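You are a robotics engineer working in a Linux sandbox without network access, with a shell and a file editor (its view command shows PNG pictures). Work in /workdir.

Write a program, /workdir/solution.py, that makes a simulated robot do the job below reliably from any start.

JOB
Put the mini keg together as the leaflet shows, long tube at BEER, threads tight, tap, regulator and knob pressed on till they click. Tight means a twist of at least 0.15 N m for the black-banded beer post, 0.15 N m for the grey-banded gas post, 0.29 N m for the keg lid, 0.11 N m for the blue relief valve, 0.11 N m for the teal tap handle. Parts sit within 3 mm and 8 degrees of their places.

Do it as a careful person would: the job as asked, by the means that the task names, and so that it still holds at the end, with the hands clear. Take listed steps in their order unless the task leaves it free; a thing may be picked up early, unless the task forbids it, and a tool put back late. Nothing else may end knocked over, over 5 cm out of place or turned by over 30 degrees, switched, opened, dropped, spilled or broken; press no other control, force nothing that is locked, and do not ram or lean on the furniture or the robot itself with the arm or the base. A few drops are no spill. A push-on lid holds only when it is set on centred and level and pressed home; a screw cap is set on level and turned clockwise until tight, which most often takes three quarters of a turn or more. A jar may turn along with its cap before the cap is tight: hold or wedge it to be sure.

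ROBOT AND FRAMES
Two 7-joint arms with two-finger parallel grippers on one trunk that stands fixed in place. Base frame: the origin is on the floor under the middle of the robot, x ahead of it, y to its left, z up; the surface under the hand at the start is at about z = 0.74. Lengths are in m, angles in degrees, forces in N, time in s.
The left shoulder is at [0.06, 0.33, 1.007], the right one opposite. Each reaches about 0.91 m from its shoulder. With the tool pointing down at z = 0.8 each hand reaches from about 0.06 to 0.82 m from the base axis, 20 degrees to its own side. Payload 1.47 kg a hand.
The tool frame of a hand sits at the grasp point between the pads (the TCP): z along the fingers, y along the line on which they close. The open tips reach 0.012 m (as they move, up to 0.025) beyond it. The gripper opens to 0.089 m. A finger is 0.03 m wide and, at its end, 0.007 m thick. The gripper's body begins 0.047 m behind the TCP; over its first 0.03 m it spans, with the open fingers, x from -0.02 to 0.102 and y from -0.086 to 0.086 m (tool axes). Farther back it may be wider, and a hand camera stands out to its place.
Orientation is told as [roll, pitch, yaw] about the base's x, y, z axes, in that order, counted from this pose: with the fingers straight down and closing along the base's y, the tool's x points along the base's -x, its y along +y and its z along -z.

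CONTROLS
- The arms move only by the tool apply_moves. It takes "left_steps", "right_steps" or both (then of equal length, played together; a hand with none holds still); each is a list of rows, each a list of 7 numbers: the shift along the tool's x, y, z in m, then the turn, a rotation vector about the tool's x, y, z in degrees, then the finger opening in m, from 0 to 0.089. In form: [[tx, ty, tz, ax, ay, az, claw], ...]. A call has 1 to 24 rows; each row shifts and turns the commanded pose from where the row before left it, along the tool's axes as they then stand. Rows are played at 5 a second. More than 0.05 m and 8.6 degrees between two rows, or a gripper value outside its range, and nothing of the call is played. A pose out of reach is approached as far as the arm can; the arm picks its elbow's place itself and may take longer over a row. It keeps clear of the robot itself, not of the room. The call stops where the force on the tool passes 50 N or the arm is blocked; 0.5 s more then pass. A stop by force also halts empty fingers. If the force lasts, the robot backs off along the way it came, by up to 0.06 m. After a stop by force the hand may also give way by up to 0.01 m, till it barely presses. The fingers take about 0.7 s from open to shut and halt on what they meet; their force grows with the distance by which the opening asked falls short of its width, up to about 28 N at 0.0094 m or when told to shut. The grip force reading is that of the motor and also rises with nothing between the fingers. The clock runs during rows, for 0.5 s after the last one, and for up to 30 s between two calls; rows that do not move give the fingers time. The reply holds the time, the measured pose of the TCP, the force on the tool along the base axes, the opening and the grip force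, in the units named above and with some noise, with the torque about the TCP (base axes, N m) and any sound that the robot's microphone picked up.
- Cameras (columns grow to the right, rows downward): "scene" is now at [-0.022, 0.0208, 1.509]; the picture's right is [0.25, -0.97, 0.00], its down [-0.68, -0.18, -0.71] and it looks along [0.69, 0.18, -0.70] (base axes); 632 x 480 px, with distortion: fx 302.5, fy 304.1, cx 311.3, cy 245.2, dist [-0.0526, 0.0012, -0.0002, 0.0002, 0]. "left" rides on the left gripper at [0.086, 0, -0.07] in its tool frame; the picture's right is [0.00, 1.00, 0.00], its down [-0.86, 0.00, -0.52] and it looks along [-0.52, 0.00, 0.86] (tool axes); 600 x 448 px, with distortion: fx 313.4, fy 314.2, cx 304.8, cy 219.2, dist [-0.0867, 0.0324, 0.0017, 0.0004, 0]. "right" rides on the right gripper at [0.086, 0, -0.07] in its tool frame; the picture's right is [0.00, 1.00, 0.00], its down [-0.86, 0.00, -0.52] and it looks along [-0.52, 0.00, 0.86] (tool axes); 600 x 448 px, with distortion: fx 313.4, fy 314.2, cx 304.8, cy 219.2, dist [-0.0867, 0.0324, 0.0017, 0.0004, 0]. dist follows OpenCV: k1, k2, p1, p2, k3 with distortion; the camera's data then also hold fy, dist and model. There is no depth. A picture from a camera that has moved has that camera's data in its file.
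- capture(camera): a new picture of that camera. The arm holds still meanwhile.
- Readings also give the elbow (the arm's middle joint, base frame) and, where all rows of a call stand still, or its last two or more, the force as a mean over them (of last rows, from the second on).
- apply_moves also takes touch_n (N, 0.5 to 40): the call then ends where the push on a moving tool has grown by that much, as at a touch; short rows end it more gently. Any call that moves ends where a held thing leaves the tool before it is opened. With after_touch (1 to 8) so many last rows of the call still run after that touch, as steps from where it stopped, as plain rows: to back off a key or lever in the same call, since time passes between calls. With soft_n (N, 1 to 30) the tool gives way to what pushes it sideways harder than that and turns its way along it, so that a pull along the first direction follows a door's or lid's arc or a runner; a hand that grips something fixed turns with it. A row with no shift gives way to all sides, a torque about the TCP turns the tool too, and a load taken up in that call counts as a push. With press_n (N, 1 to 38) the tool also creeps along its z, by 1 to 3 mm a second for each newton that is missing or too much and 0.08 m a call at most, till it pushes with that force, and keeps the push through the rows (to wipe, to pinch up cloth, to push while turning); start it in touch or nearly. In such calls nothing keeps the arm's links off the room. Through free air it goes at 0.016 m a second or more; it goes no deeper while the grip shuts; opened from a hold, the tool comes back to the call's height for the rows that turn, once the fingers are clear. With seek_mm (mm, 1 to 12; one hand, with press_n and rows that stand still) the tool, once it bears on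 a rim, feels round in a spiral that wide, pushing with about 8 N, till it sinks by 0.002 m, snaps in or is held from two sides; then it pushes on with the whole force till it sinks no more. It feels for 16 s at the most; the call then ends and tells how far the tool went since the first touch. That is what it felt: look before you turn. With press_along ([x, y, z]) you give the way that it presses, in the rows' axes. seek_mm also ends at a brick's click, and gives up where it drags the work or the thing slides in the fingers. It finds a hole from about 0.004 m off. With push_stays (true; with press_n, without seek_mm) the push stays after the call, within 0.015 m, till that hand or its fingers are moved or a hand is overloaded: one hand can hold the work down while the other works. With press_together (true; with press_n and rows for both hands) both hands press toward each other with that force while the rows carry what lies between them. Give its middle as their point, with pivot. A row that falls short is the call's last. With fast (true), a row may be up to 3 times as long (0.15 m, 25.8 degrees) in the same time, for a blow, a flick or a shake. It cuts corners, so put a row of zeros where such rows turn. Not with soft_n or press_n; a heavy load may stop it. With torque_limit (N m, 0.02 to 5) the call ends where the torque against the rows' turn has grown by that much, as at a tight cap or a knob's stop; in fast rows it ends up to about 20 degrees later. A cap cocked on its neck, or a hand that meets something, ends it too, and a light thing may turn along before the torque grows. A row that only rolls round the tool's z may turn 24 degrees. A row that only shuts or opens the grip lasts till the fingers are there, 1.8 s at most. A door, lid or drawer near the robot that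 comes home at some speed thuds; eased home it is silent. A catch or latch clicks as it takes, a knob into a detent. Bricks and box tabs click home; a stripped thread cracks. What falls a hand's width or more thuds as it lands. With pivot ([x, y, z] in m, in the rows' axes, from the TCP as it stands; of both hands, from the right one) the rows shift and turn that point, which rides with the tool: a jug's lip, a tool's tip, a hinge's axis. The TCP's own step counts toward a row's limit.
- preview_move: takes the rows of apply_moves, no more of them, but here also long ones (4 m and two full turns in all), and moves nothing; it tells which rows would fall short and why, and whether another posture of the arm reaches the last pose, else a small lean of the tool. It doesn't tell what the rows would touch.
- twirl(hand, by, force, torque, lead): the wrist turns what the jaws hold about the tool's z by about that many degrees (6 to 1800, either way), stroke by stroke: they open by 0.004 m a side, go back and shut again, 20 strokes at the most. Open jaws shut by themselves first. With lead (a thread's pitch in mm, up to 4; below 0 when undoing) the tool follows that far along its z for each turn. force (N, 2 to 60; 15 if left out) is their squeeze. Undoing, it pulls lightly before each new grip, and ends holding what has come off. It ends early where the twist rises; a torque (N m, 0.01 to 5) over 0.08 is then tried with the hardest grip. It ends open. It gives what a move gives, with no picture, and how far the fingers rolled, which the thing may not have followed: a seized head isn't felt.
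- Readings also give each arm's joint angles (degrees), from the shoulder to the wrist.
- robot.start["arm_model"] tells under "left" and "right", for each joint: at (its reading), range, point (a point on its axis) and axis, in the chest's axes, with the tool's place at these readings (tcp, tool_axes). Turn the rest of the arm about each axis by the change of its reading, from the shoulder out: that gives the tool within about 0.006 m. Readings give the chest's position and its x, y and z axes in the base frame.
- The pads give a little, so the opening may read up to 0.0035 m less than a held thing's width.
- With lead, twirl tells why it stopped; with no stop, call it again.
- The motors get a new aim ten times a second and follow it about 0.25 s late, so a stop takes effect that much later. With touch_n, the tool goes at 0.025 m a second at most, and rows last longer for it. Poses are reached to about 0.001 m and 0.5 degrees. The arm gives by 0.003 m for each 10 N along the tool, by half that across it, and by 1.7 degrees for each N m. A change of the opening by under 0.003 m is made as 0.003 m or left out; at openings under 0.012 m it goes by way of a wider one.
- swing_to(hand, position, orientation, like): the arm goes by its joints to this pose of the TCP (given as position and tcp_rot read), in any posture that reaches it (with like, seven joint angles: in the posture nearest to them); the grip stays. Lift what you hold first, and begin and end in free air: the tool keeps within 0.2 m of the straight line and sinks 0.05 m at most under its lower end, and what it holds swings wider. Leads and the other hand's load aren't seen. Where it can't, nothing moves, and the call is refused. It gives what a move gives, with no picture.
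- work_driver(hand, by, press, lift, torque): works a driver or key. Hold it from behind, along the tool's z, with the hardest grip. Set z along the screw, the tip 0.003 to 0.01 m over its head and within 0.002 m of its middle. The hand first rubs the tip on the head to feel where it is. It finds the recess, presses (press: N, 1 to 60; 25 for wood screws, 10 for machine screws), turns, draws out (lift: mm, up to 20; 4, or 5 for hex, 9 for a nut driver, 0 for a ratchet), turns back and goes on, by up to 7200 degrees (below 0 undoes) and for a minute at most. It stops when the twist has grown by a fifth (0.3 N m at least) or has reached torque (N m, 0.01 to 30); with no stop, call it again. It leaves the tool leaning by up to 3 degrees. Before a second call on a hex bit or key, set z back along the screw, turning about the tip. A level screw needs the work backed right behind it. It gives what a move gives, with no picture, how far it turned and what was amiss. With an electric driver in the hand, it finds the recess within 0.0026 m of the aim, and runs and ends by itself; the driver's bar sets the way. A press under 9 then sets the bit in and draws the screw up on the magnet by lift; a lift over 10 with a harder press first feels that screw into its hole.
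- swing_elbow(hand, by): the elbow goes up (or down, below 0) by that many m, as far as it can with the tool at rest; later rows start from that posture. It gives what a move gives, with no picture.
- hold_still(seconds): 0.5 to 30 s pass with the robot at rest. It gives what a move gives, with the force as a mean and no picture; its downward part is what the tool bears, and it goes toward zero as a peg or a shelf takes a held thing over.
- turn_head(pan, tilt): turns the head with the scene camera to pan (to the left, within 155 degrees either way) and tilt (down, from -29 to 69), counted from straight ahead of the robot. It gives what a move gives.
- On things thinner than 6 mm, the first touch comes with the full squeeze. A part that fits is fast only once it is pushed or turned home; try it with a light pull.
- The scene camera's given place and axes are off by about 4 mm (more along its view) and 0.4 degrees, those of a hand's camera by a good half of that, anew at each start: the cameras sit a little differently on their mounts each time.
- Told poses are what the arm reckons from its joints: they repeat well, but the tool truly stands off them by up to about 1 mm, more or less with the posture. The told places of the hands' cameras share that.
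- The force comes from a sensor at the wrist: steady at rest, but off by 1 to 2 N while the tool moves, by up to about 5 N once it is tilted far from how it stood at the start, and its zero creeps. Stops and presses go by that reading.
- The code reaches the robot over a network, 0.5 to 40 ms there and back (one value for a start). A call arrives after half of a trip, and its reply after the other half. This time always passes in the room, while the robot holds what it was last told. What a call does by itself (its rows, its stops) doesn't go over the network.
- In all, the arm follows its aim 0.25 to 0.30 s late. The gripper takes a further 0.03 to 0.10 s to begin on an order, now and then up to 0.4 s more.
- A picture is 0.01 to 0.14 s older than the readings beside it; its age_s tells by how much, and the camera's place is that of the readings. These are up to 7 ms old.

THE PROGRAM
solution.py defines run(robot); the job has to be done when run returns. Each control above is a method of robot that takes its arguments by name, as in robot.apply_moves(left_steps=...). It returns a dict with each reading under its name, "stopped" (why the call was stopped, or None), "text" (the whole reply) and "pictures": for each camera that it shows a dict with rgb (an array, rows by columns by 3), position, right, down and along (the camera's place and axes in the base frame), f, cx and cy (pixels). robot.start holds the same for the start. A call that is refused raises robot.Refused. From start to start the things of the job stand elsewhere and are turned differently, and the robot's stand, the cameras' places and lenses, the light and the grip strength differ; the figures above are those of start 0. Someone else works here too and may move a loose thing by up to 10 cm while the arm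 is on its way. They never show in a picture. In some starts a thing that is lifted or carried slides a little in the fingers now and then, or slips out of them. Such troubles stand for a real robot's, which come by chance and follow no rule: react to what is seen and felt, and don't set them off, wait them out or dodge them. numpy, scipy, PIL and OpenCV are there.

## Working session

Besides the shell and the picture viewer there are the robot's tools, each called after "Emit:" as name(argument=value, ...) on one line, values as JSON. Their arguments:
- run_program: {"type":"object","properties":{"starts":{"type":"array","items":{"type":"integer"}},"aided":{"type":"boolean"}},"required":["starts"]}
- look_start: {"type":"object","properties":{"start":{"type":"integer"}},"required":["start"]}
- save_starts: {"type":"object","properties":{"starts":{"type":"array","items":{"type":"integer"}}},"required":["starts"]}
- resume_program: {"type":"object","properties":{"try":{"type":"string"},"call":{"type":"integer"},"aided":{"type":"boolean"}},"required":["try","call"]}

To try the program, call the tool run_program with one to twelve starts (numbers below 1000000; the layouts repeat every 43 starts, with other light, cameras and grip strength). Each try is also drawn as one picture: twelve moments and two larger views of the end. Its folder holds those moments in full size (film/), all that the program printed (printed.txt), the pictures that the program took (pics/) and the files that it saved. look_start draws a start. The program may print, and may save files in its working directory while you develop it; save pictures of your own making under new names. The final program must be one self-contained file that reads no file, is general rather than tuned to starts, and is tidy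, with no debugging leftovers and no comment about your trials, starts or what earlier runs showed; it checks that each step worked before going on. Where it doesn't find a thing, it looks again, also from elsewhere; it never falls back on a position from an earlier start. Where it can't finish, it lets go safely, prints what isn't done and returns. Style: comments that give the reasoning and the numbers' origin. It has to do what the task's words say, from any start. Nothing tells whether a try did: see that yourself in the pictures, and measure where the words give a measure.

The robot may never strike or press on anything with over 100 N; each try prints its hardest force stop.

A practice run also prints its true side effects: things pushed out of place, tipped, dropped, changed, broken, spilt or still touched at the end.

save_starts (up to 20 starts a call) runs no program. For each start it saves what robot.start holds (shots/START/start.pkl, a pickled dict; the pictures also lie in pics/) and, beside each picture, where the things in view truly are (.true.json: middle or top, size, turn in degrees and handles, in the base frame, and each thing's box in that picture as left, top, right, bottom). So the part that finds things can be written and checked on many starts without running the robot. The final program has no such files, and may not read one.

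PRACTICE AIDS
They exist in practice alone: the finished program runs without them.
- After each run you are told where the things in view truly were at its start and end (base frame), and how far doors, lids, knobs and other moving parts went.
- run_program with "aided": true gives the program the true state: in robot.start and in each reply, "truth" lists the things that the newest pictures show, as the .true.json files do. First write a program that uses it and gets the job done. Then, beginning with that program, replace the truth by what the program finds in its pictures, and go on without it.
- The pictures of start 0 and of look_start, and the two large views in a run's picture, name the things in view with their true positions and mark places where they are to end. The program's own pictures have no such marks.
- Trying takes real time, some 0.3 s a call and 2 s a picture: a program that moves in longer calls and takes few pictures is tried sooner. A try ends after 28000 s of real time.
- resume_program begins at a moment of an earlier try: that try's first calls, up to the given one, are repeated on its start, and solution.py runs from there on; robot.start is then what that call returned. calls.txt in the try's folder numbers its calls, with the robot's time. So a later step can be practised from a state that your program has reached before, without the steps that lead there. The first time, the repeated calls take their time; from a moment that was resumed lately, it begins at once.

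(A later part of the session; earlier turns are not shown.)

```bash
cd /workdir; cat src/z_dev.py tmp/dev.py tmp/ed.py tmp/sel.py
```

```text
# ============================== development only ==============================
import re, pickle, time, traceback, builtins, os
np.set_printoptions(precision=4, suppress=True, linewidth=200)
NAMES={'long dip tube':'long tube','short dip tube':'short tube','poppet':'poppet','grey-banded gas post':'gas post','black-banded beer post':'beer post','lid gasket':'gasket','keg lid':'lid','blue relief valve':'valve','black beer tap':'tap','grey gas regulator':'regulator','teal tap handle':'handle','yellow pressure knob':'knob'}
class DEV: job=None; n=0; calls=0; t=0; tag=''; truth=None; T={}; log=None; cheat=False; surveys=0; most=8
def note(*a):
    if DEV.log is None: DEV.log=open('log.txt','w')
    builtins.print(*a,file=DEV.log,flush=True)
def print(*a): note('!!',*a); builtins.print('t%.0f'%DEV.t,*a)
def truefoot(t):
    n=NAMES[t['name']]; c=np.array(t['centre']); off={'tap':0.016,'regulator':0.0045}.get(n,0)
    return at_height(c-off*level(np.array(t['yaw']-90.)),t['foot_top_z'][0])
class Spy:
    def __init__(s,r): s.r=r; s.start=r.start; s.Refused=r.Refused; s.last=r.start
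    def __getattr__(s,name):
        def f(**k):
            out=getattr(s.r,name)(**k); DEV.calls+=1
            if name=='capture':
                c=k['camera']; p=dict(out['pictures'][c]); DEV.n+=1; DEV.truth=out.get('truth'); j=DEV.job
                a=[a for a in j.arms if a.side==c]
                fr=[f.name for f in traceback.extract_stack()[:-1] if f.name not in('look','f','wrapped')][-1]
                p.update(cam=c,tag=fr+' '+(j.steps[0].kind if j.steps else ''),truth=DEV.truth,call=DEV.calls,read={kk:v for kk,v in {**s.last,**out}.items() if kk not in('pictures','truth')},
                         keg=j.keg.place.copy(),todo=len(j.steps),leaflet=j.room.leaflet.place.copy(),mount=a[0].mount.copy() if a else None,
                         held=a and a[0].held and (a[0].held.kind,a[0].held.foot.copy(),a[0].held.axis.copy(),a[0].held.nose),lowest=j.move and j.move.hold.lowest,
                         loose=[(q.kind,q.foot.copy(),q.axis.copy(),q.nose) for q in j.room.loose],stand=j.room.stand)
                pickle.dump(p,open('p%03d.pkl'%DEV.n,'wb')); note('#%d   pic %03d %s'%(DEV.calls,DEV.n,p['tag']))
                return out
            s.last=out; DEV.t=out['t']; h=k.get('hand') or ('left' if 'left_steps' in k else 'right')
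            extra=[l for l in out['text'].split('\n') if not l.startswith(('left','right','chest','head','t:','truth','stopped'))]
            R=Rotation.from_euler('xyz',out[h+'_tcp_rot'],degrees=True).as_matrix()*[-1,1,-1]
            fr=[f.name for f in traceback.extract_stack()[:-1] if f.name not in('call','send','play','line','stay','f','wrapped')][-1]
            note('#%d t%.1f %s %s n%d'%(DEV.calls,out['t'],h[0],fr if name=='apply_moves' else name,len(k.get(h+'_steps',[]))),','.join('%s=%s'%(kk[:6],np.round(np.array(v,float),2)) for kk,v in k.items() if 'steps' not in kk and kk not in('hand','press_along') and v is not False),
                 '%.4f %.4f %.4f'%tuple(out[h+'_position']),'h%.1f t%.1f'%(wrap(bearing(R[:,1])+90),np.degrees(np.arctan2(R[2,0],-R[2,2]))),'F%.1f,%.1f,%.1f'%tuple(out[h+'_contact_force']),'T%.2f,%.2f,%.2f'%tuple(out[h+'_wrist_torque']) if fr in('tighten','press','stroke') else '','g%.1f/%.0f'%(out[h+'_finger_gap']*1000,out[h+'_gripper_force']),
                 'q3=%.0f q7=%.0f'%(out[h+'_joint angles'][2],out[h+'_joint angles'][6]),re.sub(r' \(\w+ hand\)|stopped in |the force on the tool changed by as much as was asked|; the commanded.*','',out['stopped'] or '')[:110],*[e[:200] for e in extra])
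            return out
        return f
def true_pieces(truth):
    return [(Piece(NAMES[t['name']],truefoot(t),UP,level(t['yaw']-90.) if NAMES[t['name']] in NOSES else None),t) for t in truth or [] if t['name'] in NAMES]
def boxmid(q): return q.middle+(0 if q.nose is None else q.nose*{'tap':0.016,'regulator':0.0045}[q.kind])
def wrap_method(cls,name,after=None,before=None):
    old=getattr(cls,name)
    def wrapped(self,*a,**k):
        if before: before(self,*a)
        r=old(self,*a,**k)
        if after:
            o=after(self,r,*a)
            if o is not None: r=o
        return r
    setattr(cls,name,wrapped)
_look=Arm.look
def look(self):
    v=_look(self); v.truth=DEV.truth; return v
Arm.look=look
def after_stock(job,r,views):
    T={}
    for v in views:
        for p,t in true_pieces(v.truth): T[(p.kind,tuple(t['centre']))]=(p,t)
    want=[s.kind for s in job.steps]; good=[]
    for p,t in T.values():
        if p.kind not in want or (min(apart(p.foot,job.keg.site(s,0)) for s in(BEER,MIDDLE,GAS))<0.01 and t['tilt']<30 and p.foot[2]>0.76): continue
        if t['tilt']>8:
            m=[q for q in job.room.loose if q.kind==p.kind and not q.upright and np.linalg.norm(boxmid(q)-t['centre'])<0.007]
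            print('LYING',p.kind,t['centre'],t['tilt'],'found' if m else 'MISSED'); good+=m[:1]; continue
        m=[q for q in job.room.loose if q.kind==p.kind and q.upright and np.linalg.norm(q.middle-p.middle)<0.006 and (p.nose is None or p.nose@q.nose>0.96)]
        if not m and DEV.cheat!=2: print('MISSED',p.kind,(p.foot-job.keg.site(0,0)).round(3))
        good.append(m[0] if m else p)
    if T and DEV.cheat: job.room.loose=good; job.room.stand=[] if len(job.steps)==13 else job.room.stand; job.room.note_stand()
    note('stock',[(q.kind,q.foot.round(3).tolist(),round(q.lean)) for q in job.room.loose],'keg',job.keg.place,'leaflet',job.room.leaflet.place)
_stock=Job.take_stock
def take_stock(job,views):
    if DEV.cheat!=2: _stock(job,views)
    else: job.room.loose=[]
    after_stock(job,None,views)
Job.take_stock=take_stock
def before_survey(job):
    DEV.surveys+=1
    if DEV.surveys>DEV.most: raise RuntimeError('dev stop')
wrap_method(Job,'survey',None,before_survey)
wrap_method(Job,'catch_thread',lambda j,r,*a: note('      CAUGHT',r))
def after_tight(j,r,arm,hold,step,foot,*a): note('      TIGHT',r,step.kind,'%.3f'%arm.twist(foot),'turned %.0f'%DEV.turned)
wrap_method(Job,'tighten',after_tight)
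def before_stroke(j,arm,*a): DEV.h0=arm.pose[3]
def after_stroke(j,r,arm,*a): DEV.turned+=DEV.h0-arm.pose[3]
wrap_method(Job,'stroke',after_stroke,before_stroke)
_do=Job.do
def do(job,step):
    DEV.turned=0
    if DEV.cheat and step.site in getattr(DEV,'skip',[]) and step.kind in ('tap','regulator','handle','knob','valve'): return print('SKIP',step.kind)
    try: _do(job,step)
    except Skip:
        print('SKIP',step.kind)
        if step.kind in('gas post','beer post','lid','tap','regulator'): DEV.skip=getattr(DEV,'skip',[])+[step.site]
Job.do=do
class Skip(Exception): pass
def before_fetch(job,step):
    if DEV.cheat and not any(p.kind==step.kind for p in job.room.loose): raise Skip
wrap_method(Job,'fetch',None,before_fetch)
_confirm=Job.confirm
def confirm(job,view,piece):
    try: return _confirm(job,view,piece)
    except Mishap:
        c=[(p,t) for p,t in true_pieces(view.truth) if p.kind==piece.kind]
        near=[p for p,t in c if t['tilt']<5 and apart(p.foot,piece.foot)<0.008]
        if near: print('CONFIRM FAILED',piece.kind)
        if DEV.cheat and near: return near[0]
        raise
Job.confirm=confirm
def after_confirm(job,r,view,piece):
    c=[(p,t) for p,t in true_pieces(view.truth) if p.kind==piece.kind]
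    if c:
        p,t=min(c,key=lambda c:apart(c[0].foot,piece.foot))
        if not piece.upright: return note('      confirm lying',((boxmid(r)-t['centre'])*1000).round(1),'heading %.0f lean %.0f'%(r.heading,r.lean),t['yaw'],t['tilt'])
        note('      confirm err',((r.foot-p.foot)*1000).round(1),'nose',None if p.nose is None else wrap(bearing(r.nose)-bearing(p.nose)).round(),'moved',(apart(p.foot,piece.foot)*1000).round())
        if apart(r.foot,p.foot)>0.003 or (p.nose is not None and p.nose@r.nose<0.99):
            print('BAD CONFIRM',p.kind)
            if DEV.cheat and t['tilt']<5: return p
wrap_method(Job,'confirm',after_confirm)
def after_plan(room,m,piece,step):
    if not m: return print('no plan',piece.kind,(piece.foot-room.keg.site(0,0)).round(3))
    note('== plan',piece.kind,m.arm.side,'cost %.1f tilt %.0f width %.0f'%(m.cost,m.hold.tilt,m.hold.width*1000),'pick',m.pick,'place',m.place)
wrap_method(Room,'plan',after_plan)
def after_set(job,r,arm,hold,step,*a): note('      SET',r,'aim err',(tool_axes(arm.pose[3],0.).T@(DEV.target-arm.load.foot)*1000).round(1)[:2],'foot z %.4f'%arm.load.foot[2])
wrap_method(Job,'set_on',after_set)
def before_sight(job,arm,hold,step): DEV.f0=hold.piece.foot.copy(); DEV.k0=job.keg.place.copy()
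def after_sight(job,r,arm,hold,step):
    DEV.target=r; e=''
    for p,t in true_pieces(DEV.truth):
        if p.kind==step.kind and np.linalg.norm(np.array(t['centre'])-arm.load.middle)<0.04:
            e='true-believed %s tilt %s'%((tool_axes(arm.pose[3],0.).T@(p.middle-arm.load.middle)*[1000,1000,-1000]).round(1),t['tilt'])
    note('      sight: in hand moved',((hold.piece.foot-DEV.f0)*1000).round(1),'lean %.1f %.1f'%(hold.tilt-arm.pose[4],np.degrees(hold.piece.axis[1])),'keg moved',((job.keg.place-DEV.k0)*1000).round(1)[:2],'site',((r-job.keg.site(step.site,r[2]))*1000).round(1)[:2],e)
wrap_method(Job,'sight',after_sight,before_sight)
def after_view(job,r,*a):
    k=[t for t in DEV.truth or [] if t['name']=='mini keg']
    note('      keg',job.keg.place,*(['err',((job.keg.place-k[0]['centre'])*1000).round(1)[:2],'yaw',k[0]['yaw']] if k else []))
wrap_method(Job,'view_keg',after_view)
def after_check(job,r,step):
    e=None
    for p,t in true_pieces(DEV.truth):
        if p.kind==step.kind and apart(p.foot,job.keg.site(step.site,0))<0.03 and p.foot[2]>0.76:
            e=(p.foot-job.keg.site(step.site,step.home))*1000
            note('      TRUE',e.round(1),'tilt',t['tilt'],'yaw',t['yaw'])
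            if abs(e[2])>1.6 or t['tilt']>3: print('NOT HOME',step.kind,e.round(1),t['tilt'])
    note('      CHECK',step.kind,r and ((r.foot-job.keg.site(step.site,step.home))*1000).round(1),'%.2f'%getattr(job,'seen',0))
    if e is not None and not r: print('NOT SEEN',step.kind)
wrap_method(Job,'inspect',after_check)
_init=Job.__init__
def init(self,robot): _init(self,robot); DEV.job=self
Job.__init__=init
_run=run
def run(robot):
    t0=time.time(); DEV.cheat=CHEAT
    try: _run(Spy(robot))
    except Exception: note(traceback.format_exc()); builtins.print(traceback.format_exc()[-400:] if 'dev stop' not in traceback.format_exc() else 'dev stop')
    builtins.print('real %.0f cpu %.0f'%(time.time()-t0,time.process_time()))
import pickle,glob,sys,re,time
for _f in sorted(glob.glob('/workdir/src/[a-y]*_*.py')): exec(open(_f).read())
np.set_printoptions(precision=4,suppress=True,linewidth=200)
NAMES={'long dip tube':'long tube','short dip tube':'short tube','poppet':'poppet','grey-banded gas post':'gas post','black-banded beer post':'beer post','lid gasket':'gasket','keg lid':'lid','blue relief valve':'valve','black beer tap':'tap','grey gas regulator':'regulator','teal tap handle':'handle','yellow pressure knob':'knob'}
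def load(run,pat=''):
    out=[]
    for f in sorted(glob.glob(glob.glob('/workdir/runs/%s'%run)[0]+'/p[0-9]*.pkl')):
        p=pickle.load(open(f,'rb')); p['no']=f[-7:-4]
        if re.search(pat,p['no']+' '+p['tag']): out.append(p)
    return out
def truefoot(t):
    n=NAMES[t['name']]; c=np.array(t['centre']); off={'tap':0.016,'regulator':0.0045}.get(n,0)
    return at_height(c-off*level(np.array(t['yaw']-90.)),t['foot_top_z'][0])
def crop(v,shape,foot,axis=UP,size=260,half=None,draw=True,label=''):
    axis=np.array(axis,float); mid=foot+axis*shape.height/2; c=v.project(mid); d=np.linalg.norm(mid-v.position)
    half=half or 1.25*np.hypot(shape.radius,shape.height/2)/d*v.focal[0]+4; k=size/2/half
    M=np.array([[k,0,size/2-k*c[0]],[0,k,size/2-k*c[1]]]); im=cv2.warpAffine(v.rgb,M,(size,size),flags=cv2.INTER_CUBIC)
    im=(255*np.clip(im/max(np.percentile(im,98),60),0,1)**0.8).astype(np.uint8)
    if draw:
      for idx,fr,(P,T,*_) in v.frames(shape,foot[None],axis[None],True):
        for q in v.project(foot+P@fr[0]): cv2.circle(im,tuple(int(x) for x in np.round(16*(k*(q-c)+size/2))),8,(255,0,255),-1,cv2.LINE_AA,4)
    cv2.putText(im,label,(2,12),0,0.4,(255,255,0)); return im
def sheet(ims,cols,name='a'):
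    ims=list(ims)
    while len(ims)%cols: ims.append(ims[0]*0)
    cv2.imwrite('/workdir/tmp/%s.png'%name,np.vstack([np.hstack(ims[i:i+cols]) for i in range(0,len(ims),cols)])[...,::-1])
def local(v,shape,foot,r=0.008,axis=UP):
    for rad,st,fine in ((r,0.0007,False),(0.0012,0.0003,True),(0.0003,0.0001,True)):
        F=foot+square_grid(rad,st); s,_=v.match(shape,F,axis,fine); foot=F[s.argmax()]
    return foot,s.max()
def kegtruth(ps):
    for p in ps:
        for t in p['truth'] or []:
            if t['name']=='mini keg': return np.array([*t['centre'][:2],0.9])
def calib(ps,k,shapes=None,verbose=False):
    vs=[View(p) for p in ps]; S=shapes or (PORT,NECK,PORT); mount=np.zeros(6); kp=np.array([k[0],k[1],0.])
    pts=lambda kp:[np.array([kp[0],kp[1],0.9])+s*0.068*level(np.array(90+kp[2])) for s in (-1,0,1)]
    for it in range(2):
        obs=[]
        for v in vs:
            v.remount(mount)
            for i,(sh,f) in enumerate(zip(S,pts(kp))):
                g,s=local(v,sh,f,0.009 if it==0 else 0.002); px=v.project(g+UP*sh.height)
                if s>0.25 and 10<px[0]<590 and 10<px[1]<(270 if abs(px[0]-300)<60 else 330): obs.append((v,i,px,s))
        def res(x):
            r=[]
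            for v,i,px,s in obs:
                v.remount(x[:6]); r+=list((v.project(pts(x[6:])[i]+UP*S[i].height)-px)/0.5)
            return np.r_[r,x[:3]/0.003,x[3:6]/0.005]
        o=least_squares(res,np.r_[mount,kp],x_scale=[.001]*8+[.1],loss='soft_l1'); mount,kp=o.x[:6],o.x[6:]
    r=res(o.x)[:-6]*0.5
    if verbose: print('mount',mount*1000,'keg',(kp[:2]-k[:2])*1000,'%.2f'%kp[2],'n',len(obs),'rms %.2f'%r.std(),'s',np.round([o_[3] for o_ in obs],2))
    return mount,kp,vs
def frame_of(rpy): return Rotation.from_euler('xyz', rpy, degrees=True).as_matrix() @ np.diag([-1.,1,-1])
def handview(p,m):
    r=p['read']; h=p['cam']; R=frame_of(r[h+'_tcp_rot']); v=View(p,m,(np.array(r[h+"_position"]),R))
    for b in finger_boxes(r[h+'_finger_gap']): v.hide(corners(b+np.array([[-1],[1]])*0.001)@R.T+r[h+'_position'])
    return v
def alltruth(ps):
    T={}
    for p in ps:
        for t in p['truth']:
            if t['name'] in NAMES: T[(t['name'],tuple(t['centre']))]=t
    return list(T.values())
def keg_at(p):
    k=Keg(); k.place=p['keg'].copy()
    for st in STEPS[:len(STEPS)-p['todo']]:
        if st.kind!='gasket': k.tops[st.site]=(FLANGE,DECK) if 'tube' in st.kind else (SHAPES[st.kind],st.home)
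    return k
def overlay(v,items,c,half,size=400,label='',gamma=0.7):
    k=size/2/half; M=np.array([[k,0,size/2-k*c[0]],[0,k,size/2-k*c[1]]]); im=cv2.warpAffine(v.rgb,M,(size,size),flags=cv2.INTER_CUBIC)
    im=(255*np.clip(im/max(np.percentile(im,98),60),0,1)**gamma).astype(np.uint8)
    for shape,foot,axis,*col in items:
      for idx,fr,(P,T,*_) in v.frames(shape,foot[None],np.array(axis)[None],True):
        for q in v.project(foot+P@fr[0]): cv2.circle(im,tuple(int(x) for x in np.round(16*(k*(q-c)+size/2))),8,col[0] if col else (255,0,255),-1,cv2.LINE_AA,4)
    cv2.putText(im,label,(2,12),0,0.45,(255,255,0)); return im

def recal(run,ps=None):
    """mounts as the present code would find them"""
    import os
    f='/workdir/tmp/mount_%s.pkl'%run
    if os.path.exists(f): return pickle.load(open(f,'rb'))
    ps=ps or load(run); out={}
    for side in('right','left'):
        mine=[p for p in ps if p['cam']==side][:7]; vs=[handview(p,np.zeros(6)) for p in mine]; k=Keg(); k.place=mine[3]['keg'].copy()
        out[side]=k.calibrate(vs[:3],finger_tip(vs[3:])); out[side+'keg']=k.place
    pickle.dump(out,open(f,'wb')); return out
def sub(f,a,b,cnt=1):
    f='/workdir/src/'+f; s=open(f).read(); assert a in s,(f,a); open(f,'w').write(s.replace(a,b,cnt))
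def cut(f,a,b,new):
    """replace from the start of a up to the start of b"""
    f='/workdir/src/'+f; s=open(f).read(); i=s.index(a); j=s.index(b,i+1) if b else len(s); open(f,'w').write(s[:i]+new+s[j:])
import pickle,numpy as np,sys,glob,cv2,re
d,pat=sys.argv[1:3]; cols=int(sys.argv[3]) if len(sys.argv)>3 else 4; sc=float(sys.argv[4]) if len(sys.argv)>4 else 0.75
crop=list(map(int,sys.argv[5].split(','))) if len(sys.argv)>5 else None
d=glob.glob('/workdir/runs/%s*'%d)[0]
ims=[]
for f in sorted(glob.glob(d+'/p[0-9]*.pkl')):
    p=pickle.load(open(f,'rb'))
    if re.search(pat,f[-7:-4]+' '+p['tag']):
        im=p['rgb'][:448,:600]
        if crop: im=im[crop[1]:crop[3],crop[0]:crop[2]]
        im=cv2.resize(im,None,fx=sc,fy=sc,interpolation=cv2.INTER_AREA if sc<1 else cv2.INTER_CUBIC); cv2.putText(im,f[-7:-4]+' '+p['cam'][0]+' '+p['tag'],(3,12),0,0.45,(255,255,0)); ims.append(im)
while len(ims)%cols: ims.append(ims[0]*0)
cv2.imwrite('/workdir/tmp/a.png',np.vstack([np.hstack(ims[i:i+cols]) for i in range(0,len(ims),cols)])[...,::-1])
```

Emit:
run_program(starts=[3,13,25,19], aided=true)

```text
start 3: the program ran to its end; ended at 336 s after 182 calls; force stops 3, the hardest at 50 N; side effects: none; picture: runs/026_start3/film.png
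truly, at the start (base frame, m): long dip tube middle [0.517, 0.353, 0.82], turned -70.0 degrees; poppet middle [0.55, 0.263, 0.772], turned -70.0 degrees; short dip tube middle [0.603, 0.434, 0.759], turned 154.0 degrees; poppet middle [0.566, 0.218, 0.772], turned -70.0 degrees; lid gasket middle [0.385, 0.221, 0.743], turned -34.0 degrees; black-banded beer post middle [0.394, 0.078, 0.76], turned 176.0 degrees; black beer tap middle [0.702, -0.032, 0.772], turned 29.0 degrees; grey-banded gas post middle [0.766, 0.401, 0.76], turned -159.0 degrees; grey gas regulator middle [0.708, -0.261, 0.772], turned 10.0 degrees; keg lid middle [0.565, -0.129, 0.749], turned -72.0 degrees; blue relief valve middle [0.409, -0.206, 0.75], turned -14.0 degrees; teal tap handle middle [0.664, -0.103, 0.767], turned -63.0 degrees; yellow pressure knob middle [0.363, -0.165, 0.747], turned -70.0 degrees; mini keg middle [0.55, 0.05, 0.843], turned -90.0 degrees; valve rest middle [0.52, -0.22, 0.745], turned -90.0 degrees; tube stand middle [0.542, 0.286, 0.754], turned -70.0 degrees
truly, at the end (base frame, m): long dip tube middle [0.517, 0.353, 0.82], turned -70.0 degrees; poppet middle [0.55, 0.263, 0.772], turned -70.0 degrees; short dip tube middle [0.603, 0.434, 0.759], turned 154.0 degrees; poppet middle [0.566, 0.218, 0.772], turned -70.0 degrees; lid gasket middle [0.386, 0.222, 0.743], turned -34.0 degrees; black-banded beer post middle [0.353, -0.266, 0.752], turned -178.0 degrees; black beer tap middle [0.364, 0.054, 0.75], turned -60.0 degrees; grey-banded gas post middle [0.402, -0.13, 0.752], turned -175.0 degrees; grey gas regulator middle [0.707, -0.263, 0.772], turned 5.0 degrees; keg lid middle [0.563, -0.129, 0.749], turned -72.0 degrees; blue relief valve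 middle [0.366, -0.036, 0.751], turned 27.0 degrees; teal tap handle middle [0.664, -0.102, 0.767], turned -62.0 degrees; yellow pressure knob middle [0.363, -0.165, 0.747], turned -70.0 degrees; valve rest middle [0.52, -0.22, 0.745], turned -90.0 degrees; blue hose plug middle [0.361, 0.648, 0.748], turned 0.0 degrees; blue gas hose middle [0.395, 0.559, 0.744]
t150 CONFIRM FAILED regulator
t162 regulator the arm was stopped on its way
t180 CONFIRM FAILED lid
t191 lid the arm was stopped on its way
t215 knob the arm fell short
t240 handle the arm was stopped on its way
real 401 cpu 18

start 13: the program ran to its end; ended at 282 s after 159 calls; force stops 2, the hardest at 57 N; side effects: none; picture: runs/026_start13/film.png
truly, at the start (base frame, m): long dip tube middle [0.634, 0.339, 0.82], turned -83.0 degrees; poppet middle [0.645, 0.244, 0.772], turned -83.0 degrees; short dip tube middle [0.768, 0.207, 0.759], turned -12.0 degrees; poppet middle [0.651, 0.196, 0.772], turned -83.0 degrees; lid gasket middle [0.468, -0.107, 0.743], turned 24.0 degrees; black-banded beer post middle [0.464, 0.253, 0.76], turned 95.0 degrees; black beer tap middle [0.761, -0.069, 0.772], turned -107.0 degrees; grey-banded gas post middle [0.572, 0.35, 0.76], turned -1.0 degrees; grey gas regulator middle [0.636, -0.167, 0.772], turned -63.0 degrees; keg lid middle [0.757, 0.009, 0.749], turned -92.0 degrees; blue relief valve middle [0.694, -0.122, 0.75], turned 98.0 degrees; teal tap handle middle [0.445, 0.09, 0.767], turned 25.0 degrees; yellow pressure knob middle [0.429, -0.207, 0.747], turned 122.0 degrees; blue hose plug middle [0.411, 0.649, 0.748], turned 0.0 degrees; mini keg middle [0.6, 0.05, 0.843], turned -90.0 degrees; valve rest middle [0.57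, -0.22, 0.745], turned -90.0 degrees
truly, at the end (base frame, m): short dip tube middle [0.768, 0.207, 0.759], turned -12.0 degrees; lid gasket middle [0.467, -0.108, 0.743], turned 25.0 degrees; black-banded beer post middle [0.506, 0.367, 0.752], turned 115.0 degrees; black beer tap middle [0.761, -0.069, 0.772], turned -107.0 degrees; grey-banded gas post middle [0.428, -0.103, 0.754], turned -113.0 degrees; grey gas regulator middle [0.634, -0.168, 0.772], turned -64.0 degrees; blue relief valve middle [0.415, 0.062, 0.751], turned 165.0 degrees; teal tap handle middle [0.454, 0.08, 0.752], turned 57.0 degrees; yellow pressure knob middle [0.464, -0.105, 0.753], turned -120.0 degrees; mini keg middle [0.584, 0.025, 0.843], turned -88.0 degrees; knurled bonnet middle [0.46, -0.55, 0.75], turned 90.0 degrees; tube stand middle [0.642, 0.268, 0.754], turned -83.0 degrees; worn washer middle [0.46, -0.45, 0.744], turned -90.0 degrees; new washer middle [0.56, -0.45, 0.756], turned -90.0 degrees; washer block middle [0.56, -0.45, 0.749], turned -90.0 degrees; blue gas hose middle [0.445, 0.559, 0.744]
t127 regulator the arm was stopped on its way
t191 handle the arm was stopped on its way
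real 345 cpu 16

start 25: the program ran to its end; ended at 309 s after 182 calls; force stops 3, the hardest at 58 N; side effects: none; picture: runs/026_start25/film.png
truly, at the start (base frame, m): long dip tube middle [0.599, 0.302, 0.82], turned -111.0 degrees; poppet middle [0.564, 0.212, 0.772], turned -111.0 degrees; short dip tube middle [0.701, 0.251, 0.759], turned 129.0 degrees; poppet middle [0.547, 0.167, 0.772], turned -111.0 degrees; lid gasket middle [0.449, 0.272, 0.743], turned 9.0 degrees; black-banded beer post middle [0.433, 0.139, 0.76], turned 104.0 degrees; black beer tap middle [0.669, -0.242, 0.772], turned 33.0 degrees; grey-banded gas post middle [0.596, 0.384, 0.76], turned -62.0 degrees; grey gas regulator middle [0.757, -0.222, 0.772], turned -96.0 degrees; keg lid middle [0.364, -0.38, 0.749], turned -80.0 degrees; blue relief valve middle [0.382, -0.079, 0.75], turned -43.0 degrees; teal tap handle middle [0.49, -0.14, 0.767], turned 101.0 degrees; yellow pressure knob middle [0.599, -0.228, 0.747], turned -63.0 degrees; mini keg middle [0.55, 0.0, 0.843], turned -90.0 degrees; tube stand middle [0.573, 0.234, 0.754], turned -111.0 degrees; valve rest middle [0.52, -0.27, 0.745], turned -90.0 degrees
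truly, at the end (base frame, m): long dip tube middle [0.599, 0.302, 0.82], turned -111.0 degrees; poppet middle [0.564, 0.212, 0.772], turned -111.0 degrees; short dip tube middle [0.701, 0.251, 0.759], turned 129.0 degrees; poppet middle [0.547, 0.167, 0.772], turned -111.0 degrees; lid gasket middle [0.448, 0.273, 0.743], turned 9.0 degrees; black-banded beer post middle [0.432, 0.139, 0.76], turned 96.0 degrees; black beer tap middle [0.459, -0.357, 0.75], turned -107.0 degrees; grey-banded gas post middle [0.335, -0.175, 0.752], turned -164.0 degrees; grey gas regulator middle [0.361, 0.219, 0.754], turned 106.0 degrees; keg lid middle [0.364, -0.38, 0.749], turned -80.0 degrees; blue relief valve middle [0.382, -0.078, 0.75], turned -43.0 degrees; teal tap handle middle [0.491, -0.141, 0.767], turned 101.0 degrees; yellow pressure knob middle [0.61, -0.191, 0.747], turned 58.0 degrees; tube stand middle [0.573, 0.234, 0.754], turned -111.0 degrees; knurled bonnet middle [0.41, -0.6, 0.75], turned 90.0 degrees; mini keg middle [0.555, 0.004, 0.843], turned -94.0 degrees
t162 lid the arm fell short
t186 knob swing_to was refused: it found no way there; nothing moved
t210 handle the arm was stopped on its way
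t234 valve the arm was stopped on its way
t258 beer post the arm was stopped on its way
real 367 cpu 17

start 19: the program ran to its end; ended at 287 s after 164 calls; force stops 2, the hardest at 50 N; side effects: none; picture: runs/026_start19/film.png
truly, at the start (base frame, m): long dip tube middle [0.636, 0.22, 0.82], turned -83.0 degrees; poppet middle [0.647, 0.125, 0.772], turned -83.0 degrees; short dip tube middle [0.702, 0.055, 0.745], turned -131.0 degrees; poppet middle [0.653, 0.077, 0.772], turned -83.0 degrees; lid gasket middle [0.417, 0.093, 0.743], turned -12.0 degrees; black-banded beer post middle [0.463, 0.165, 0.76], turned -126.0 degrees; black beer tap middle [0.724, -0.273, 0.772], turned -18.0 degrees; grey-banded gas post middle [0.408, -0.105, 0.76], turned -90.0 degrees; grey gas regulator middle [0.582, -0.35, 0.772], turned 17.0 degrees; keg lid middle [0.52, -0.27, 0.749], turned 71.0 degrees; blue relief valve middle [0.418, -0.196, 0.75], turned -14.0 degrees; teal tap handle middle [0.694, -0.405, 0.767], turned -71.0 degrees; yellow pressure knob middle [0.394, -0.262, 0.747], turned 172.0 degrees; mini keg middle [0.55, -0.1, 0.843], turned -90.0 degrees; tube stand middle [0.645, 0.148, 0.754], turned -83.0 degrees
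truly, at the end (base frame, m): lid gasket middle [0.417, 0.092, 0.743], turned -11.0 degrees; black-banded beer post middle [0.488, 0.169, 0.752], turned 119.0 degrees; black beer tap middle [0.724, -0.273, 0.772], turned -18.0 degrees; grey-banded gas post middle [0.411, -0.105, 0.76], turned -82.0 degrees; grey gas regulator middle [0.43, 0.09, 0.758], turned -70.0 degrees; keg lid middle [0.504, -0.278, 0.749], turned 72.0 degrees; blue relief valve middle [0.418, -0.197, 0.75], turned 0.0 degrees; teal tap handle middle [0.505, -0.302, 0.785], turned -50.0 degrees; yellow pressure knob middle [0.394, -0.262, 0.747], turned 172.0 degrees; worn washer middle [0.41, -0.6, 0.744], turned -90.0 degrees; mini keg middle [0.551, -0.096, 0.843], turned -94.0 degrees; knurled bonnet middle [0.41, -0.7, 0.75], turned 90.0 degrees; new washer middle [0.51, -0.6, 0.756], turned -90.0 degrees; washer block middle [0.51, -0.6, 0.749], turned -90.0 degrees; tube stand middle [0.645, 0.148, 0.754], turned -83.0 degrees; blue gas hose middle [0.395, 0.409, 0.744]
t46 LYING short tube [0.702, 0.055, 0.745] 85 MISSED
t116 gas post the arm was stopped on its way
t168 lid the lid slipped out
t180 knob the arm fell short
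t220 valve the arm was stopped on its way
real 353 cpu 16
```

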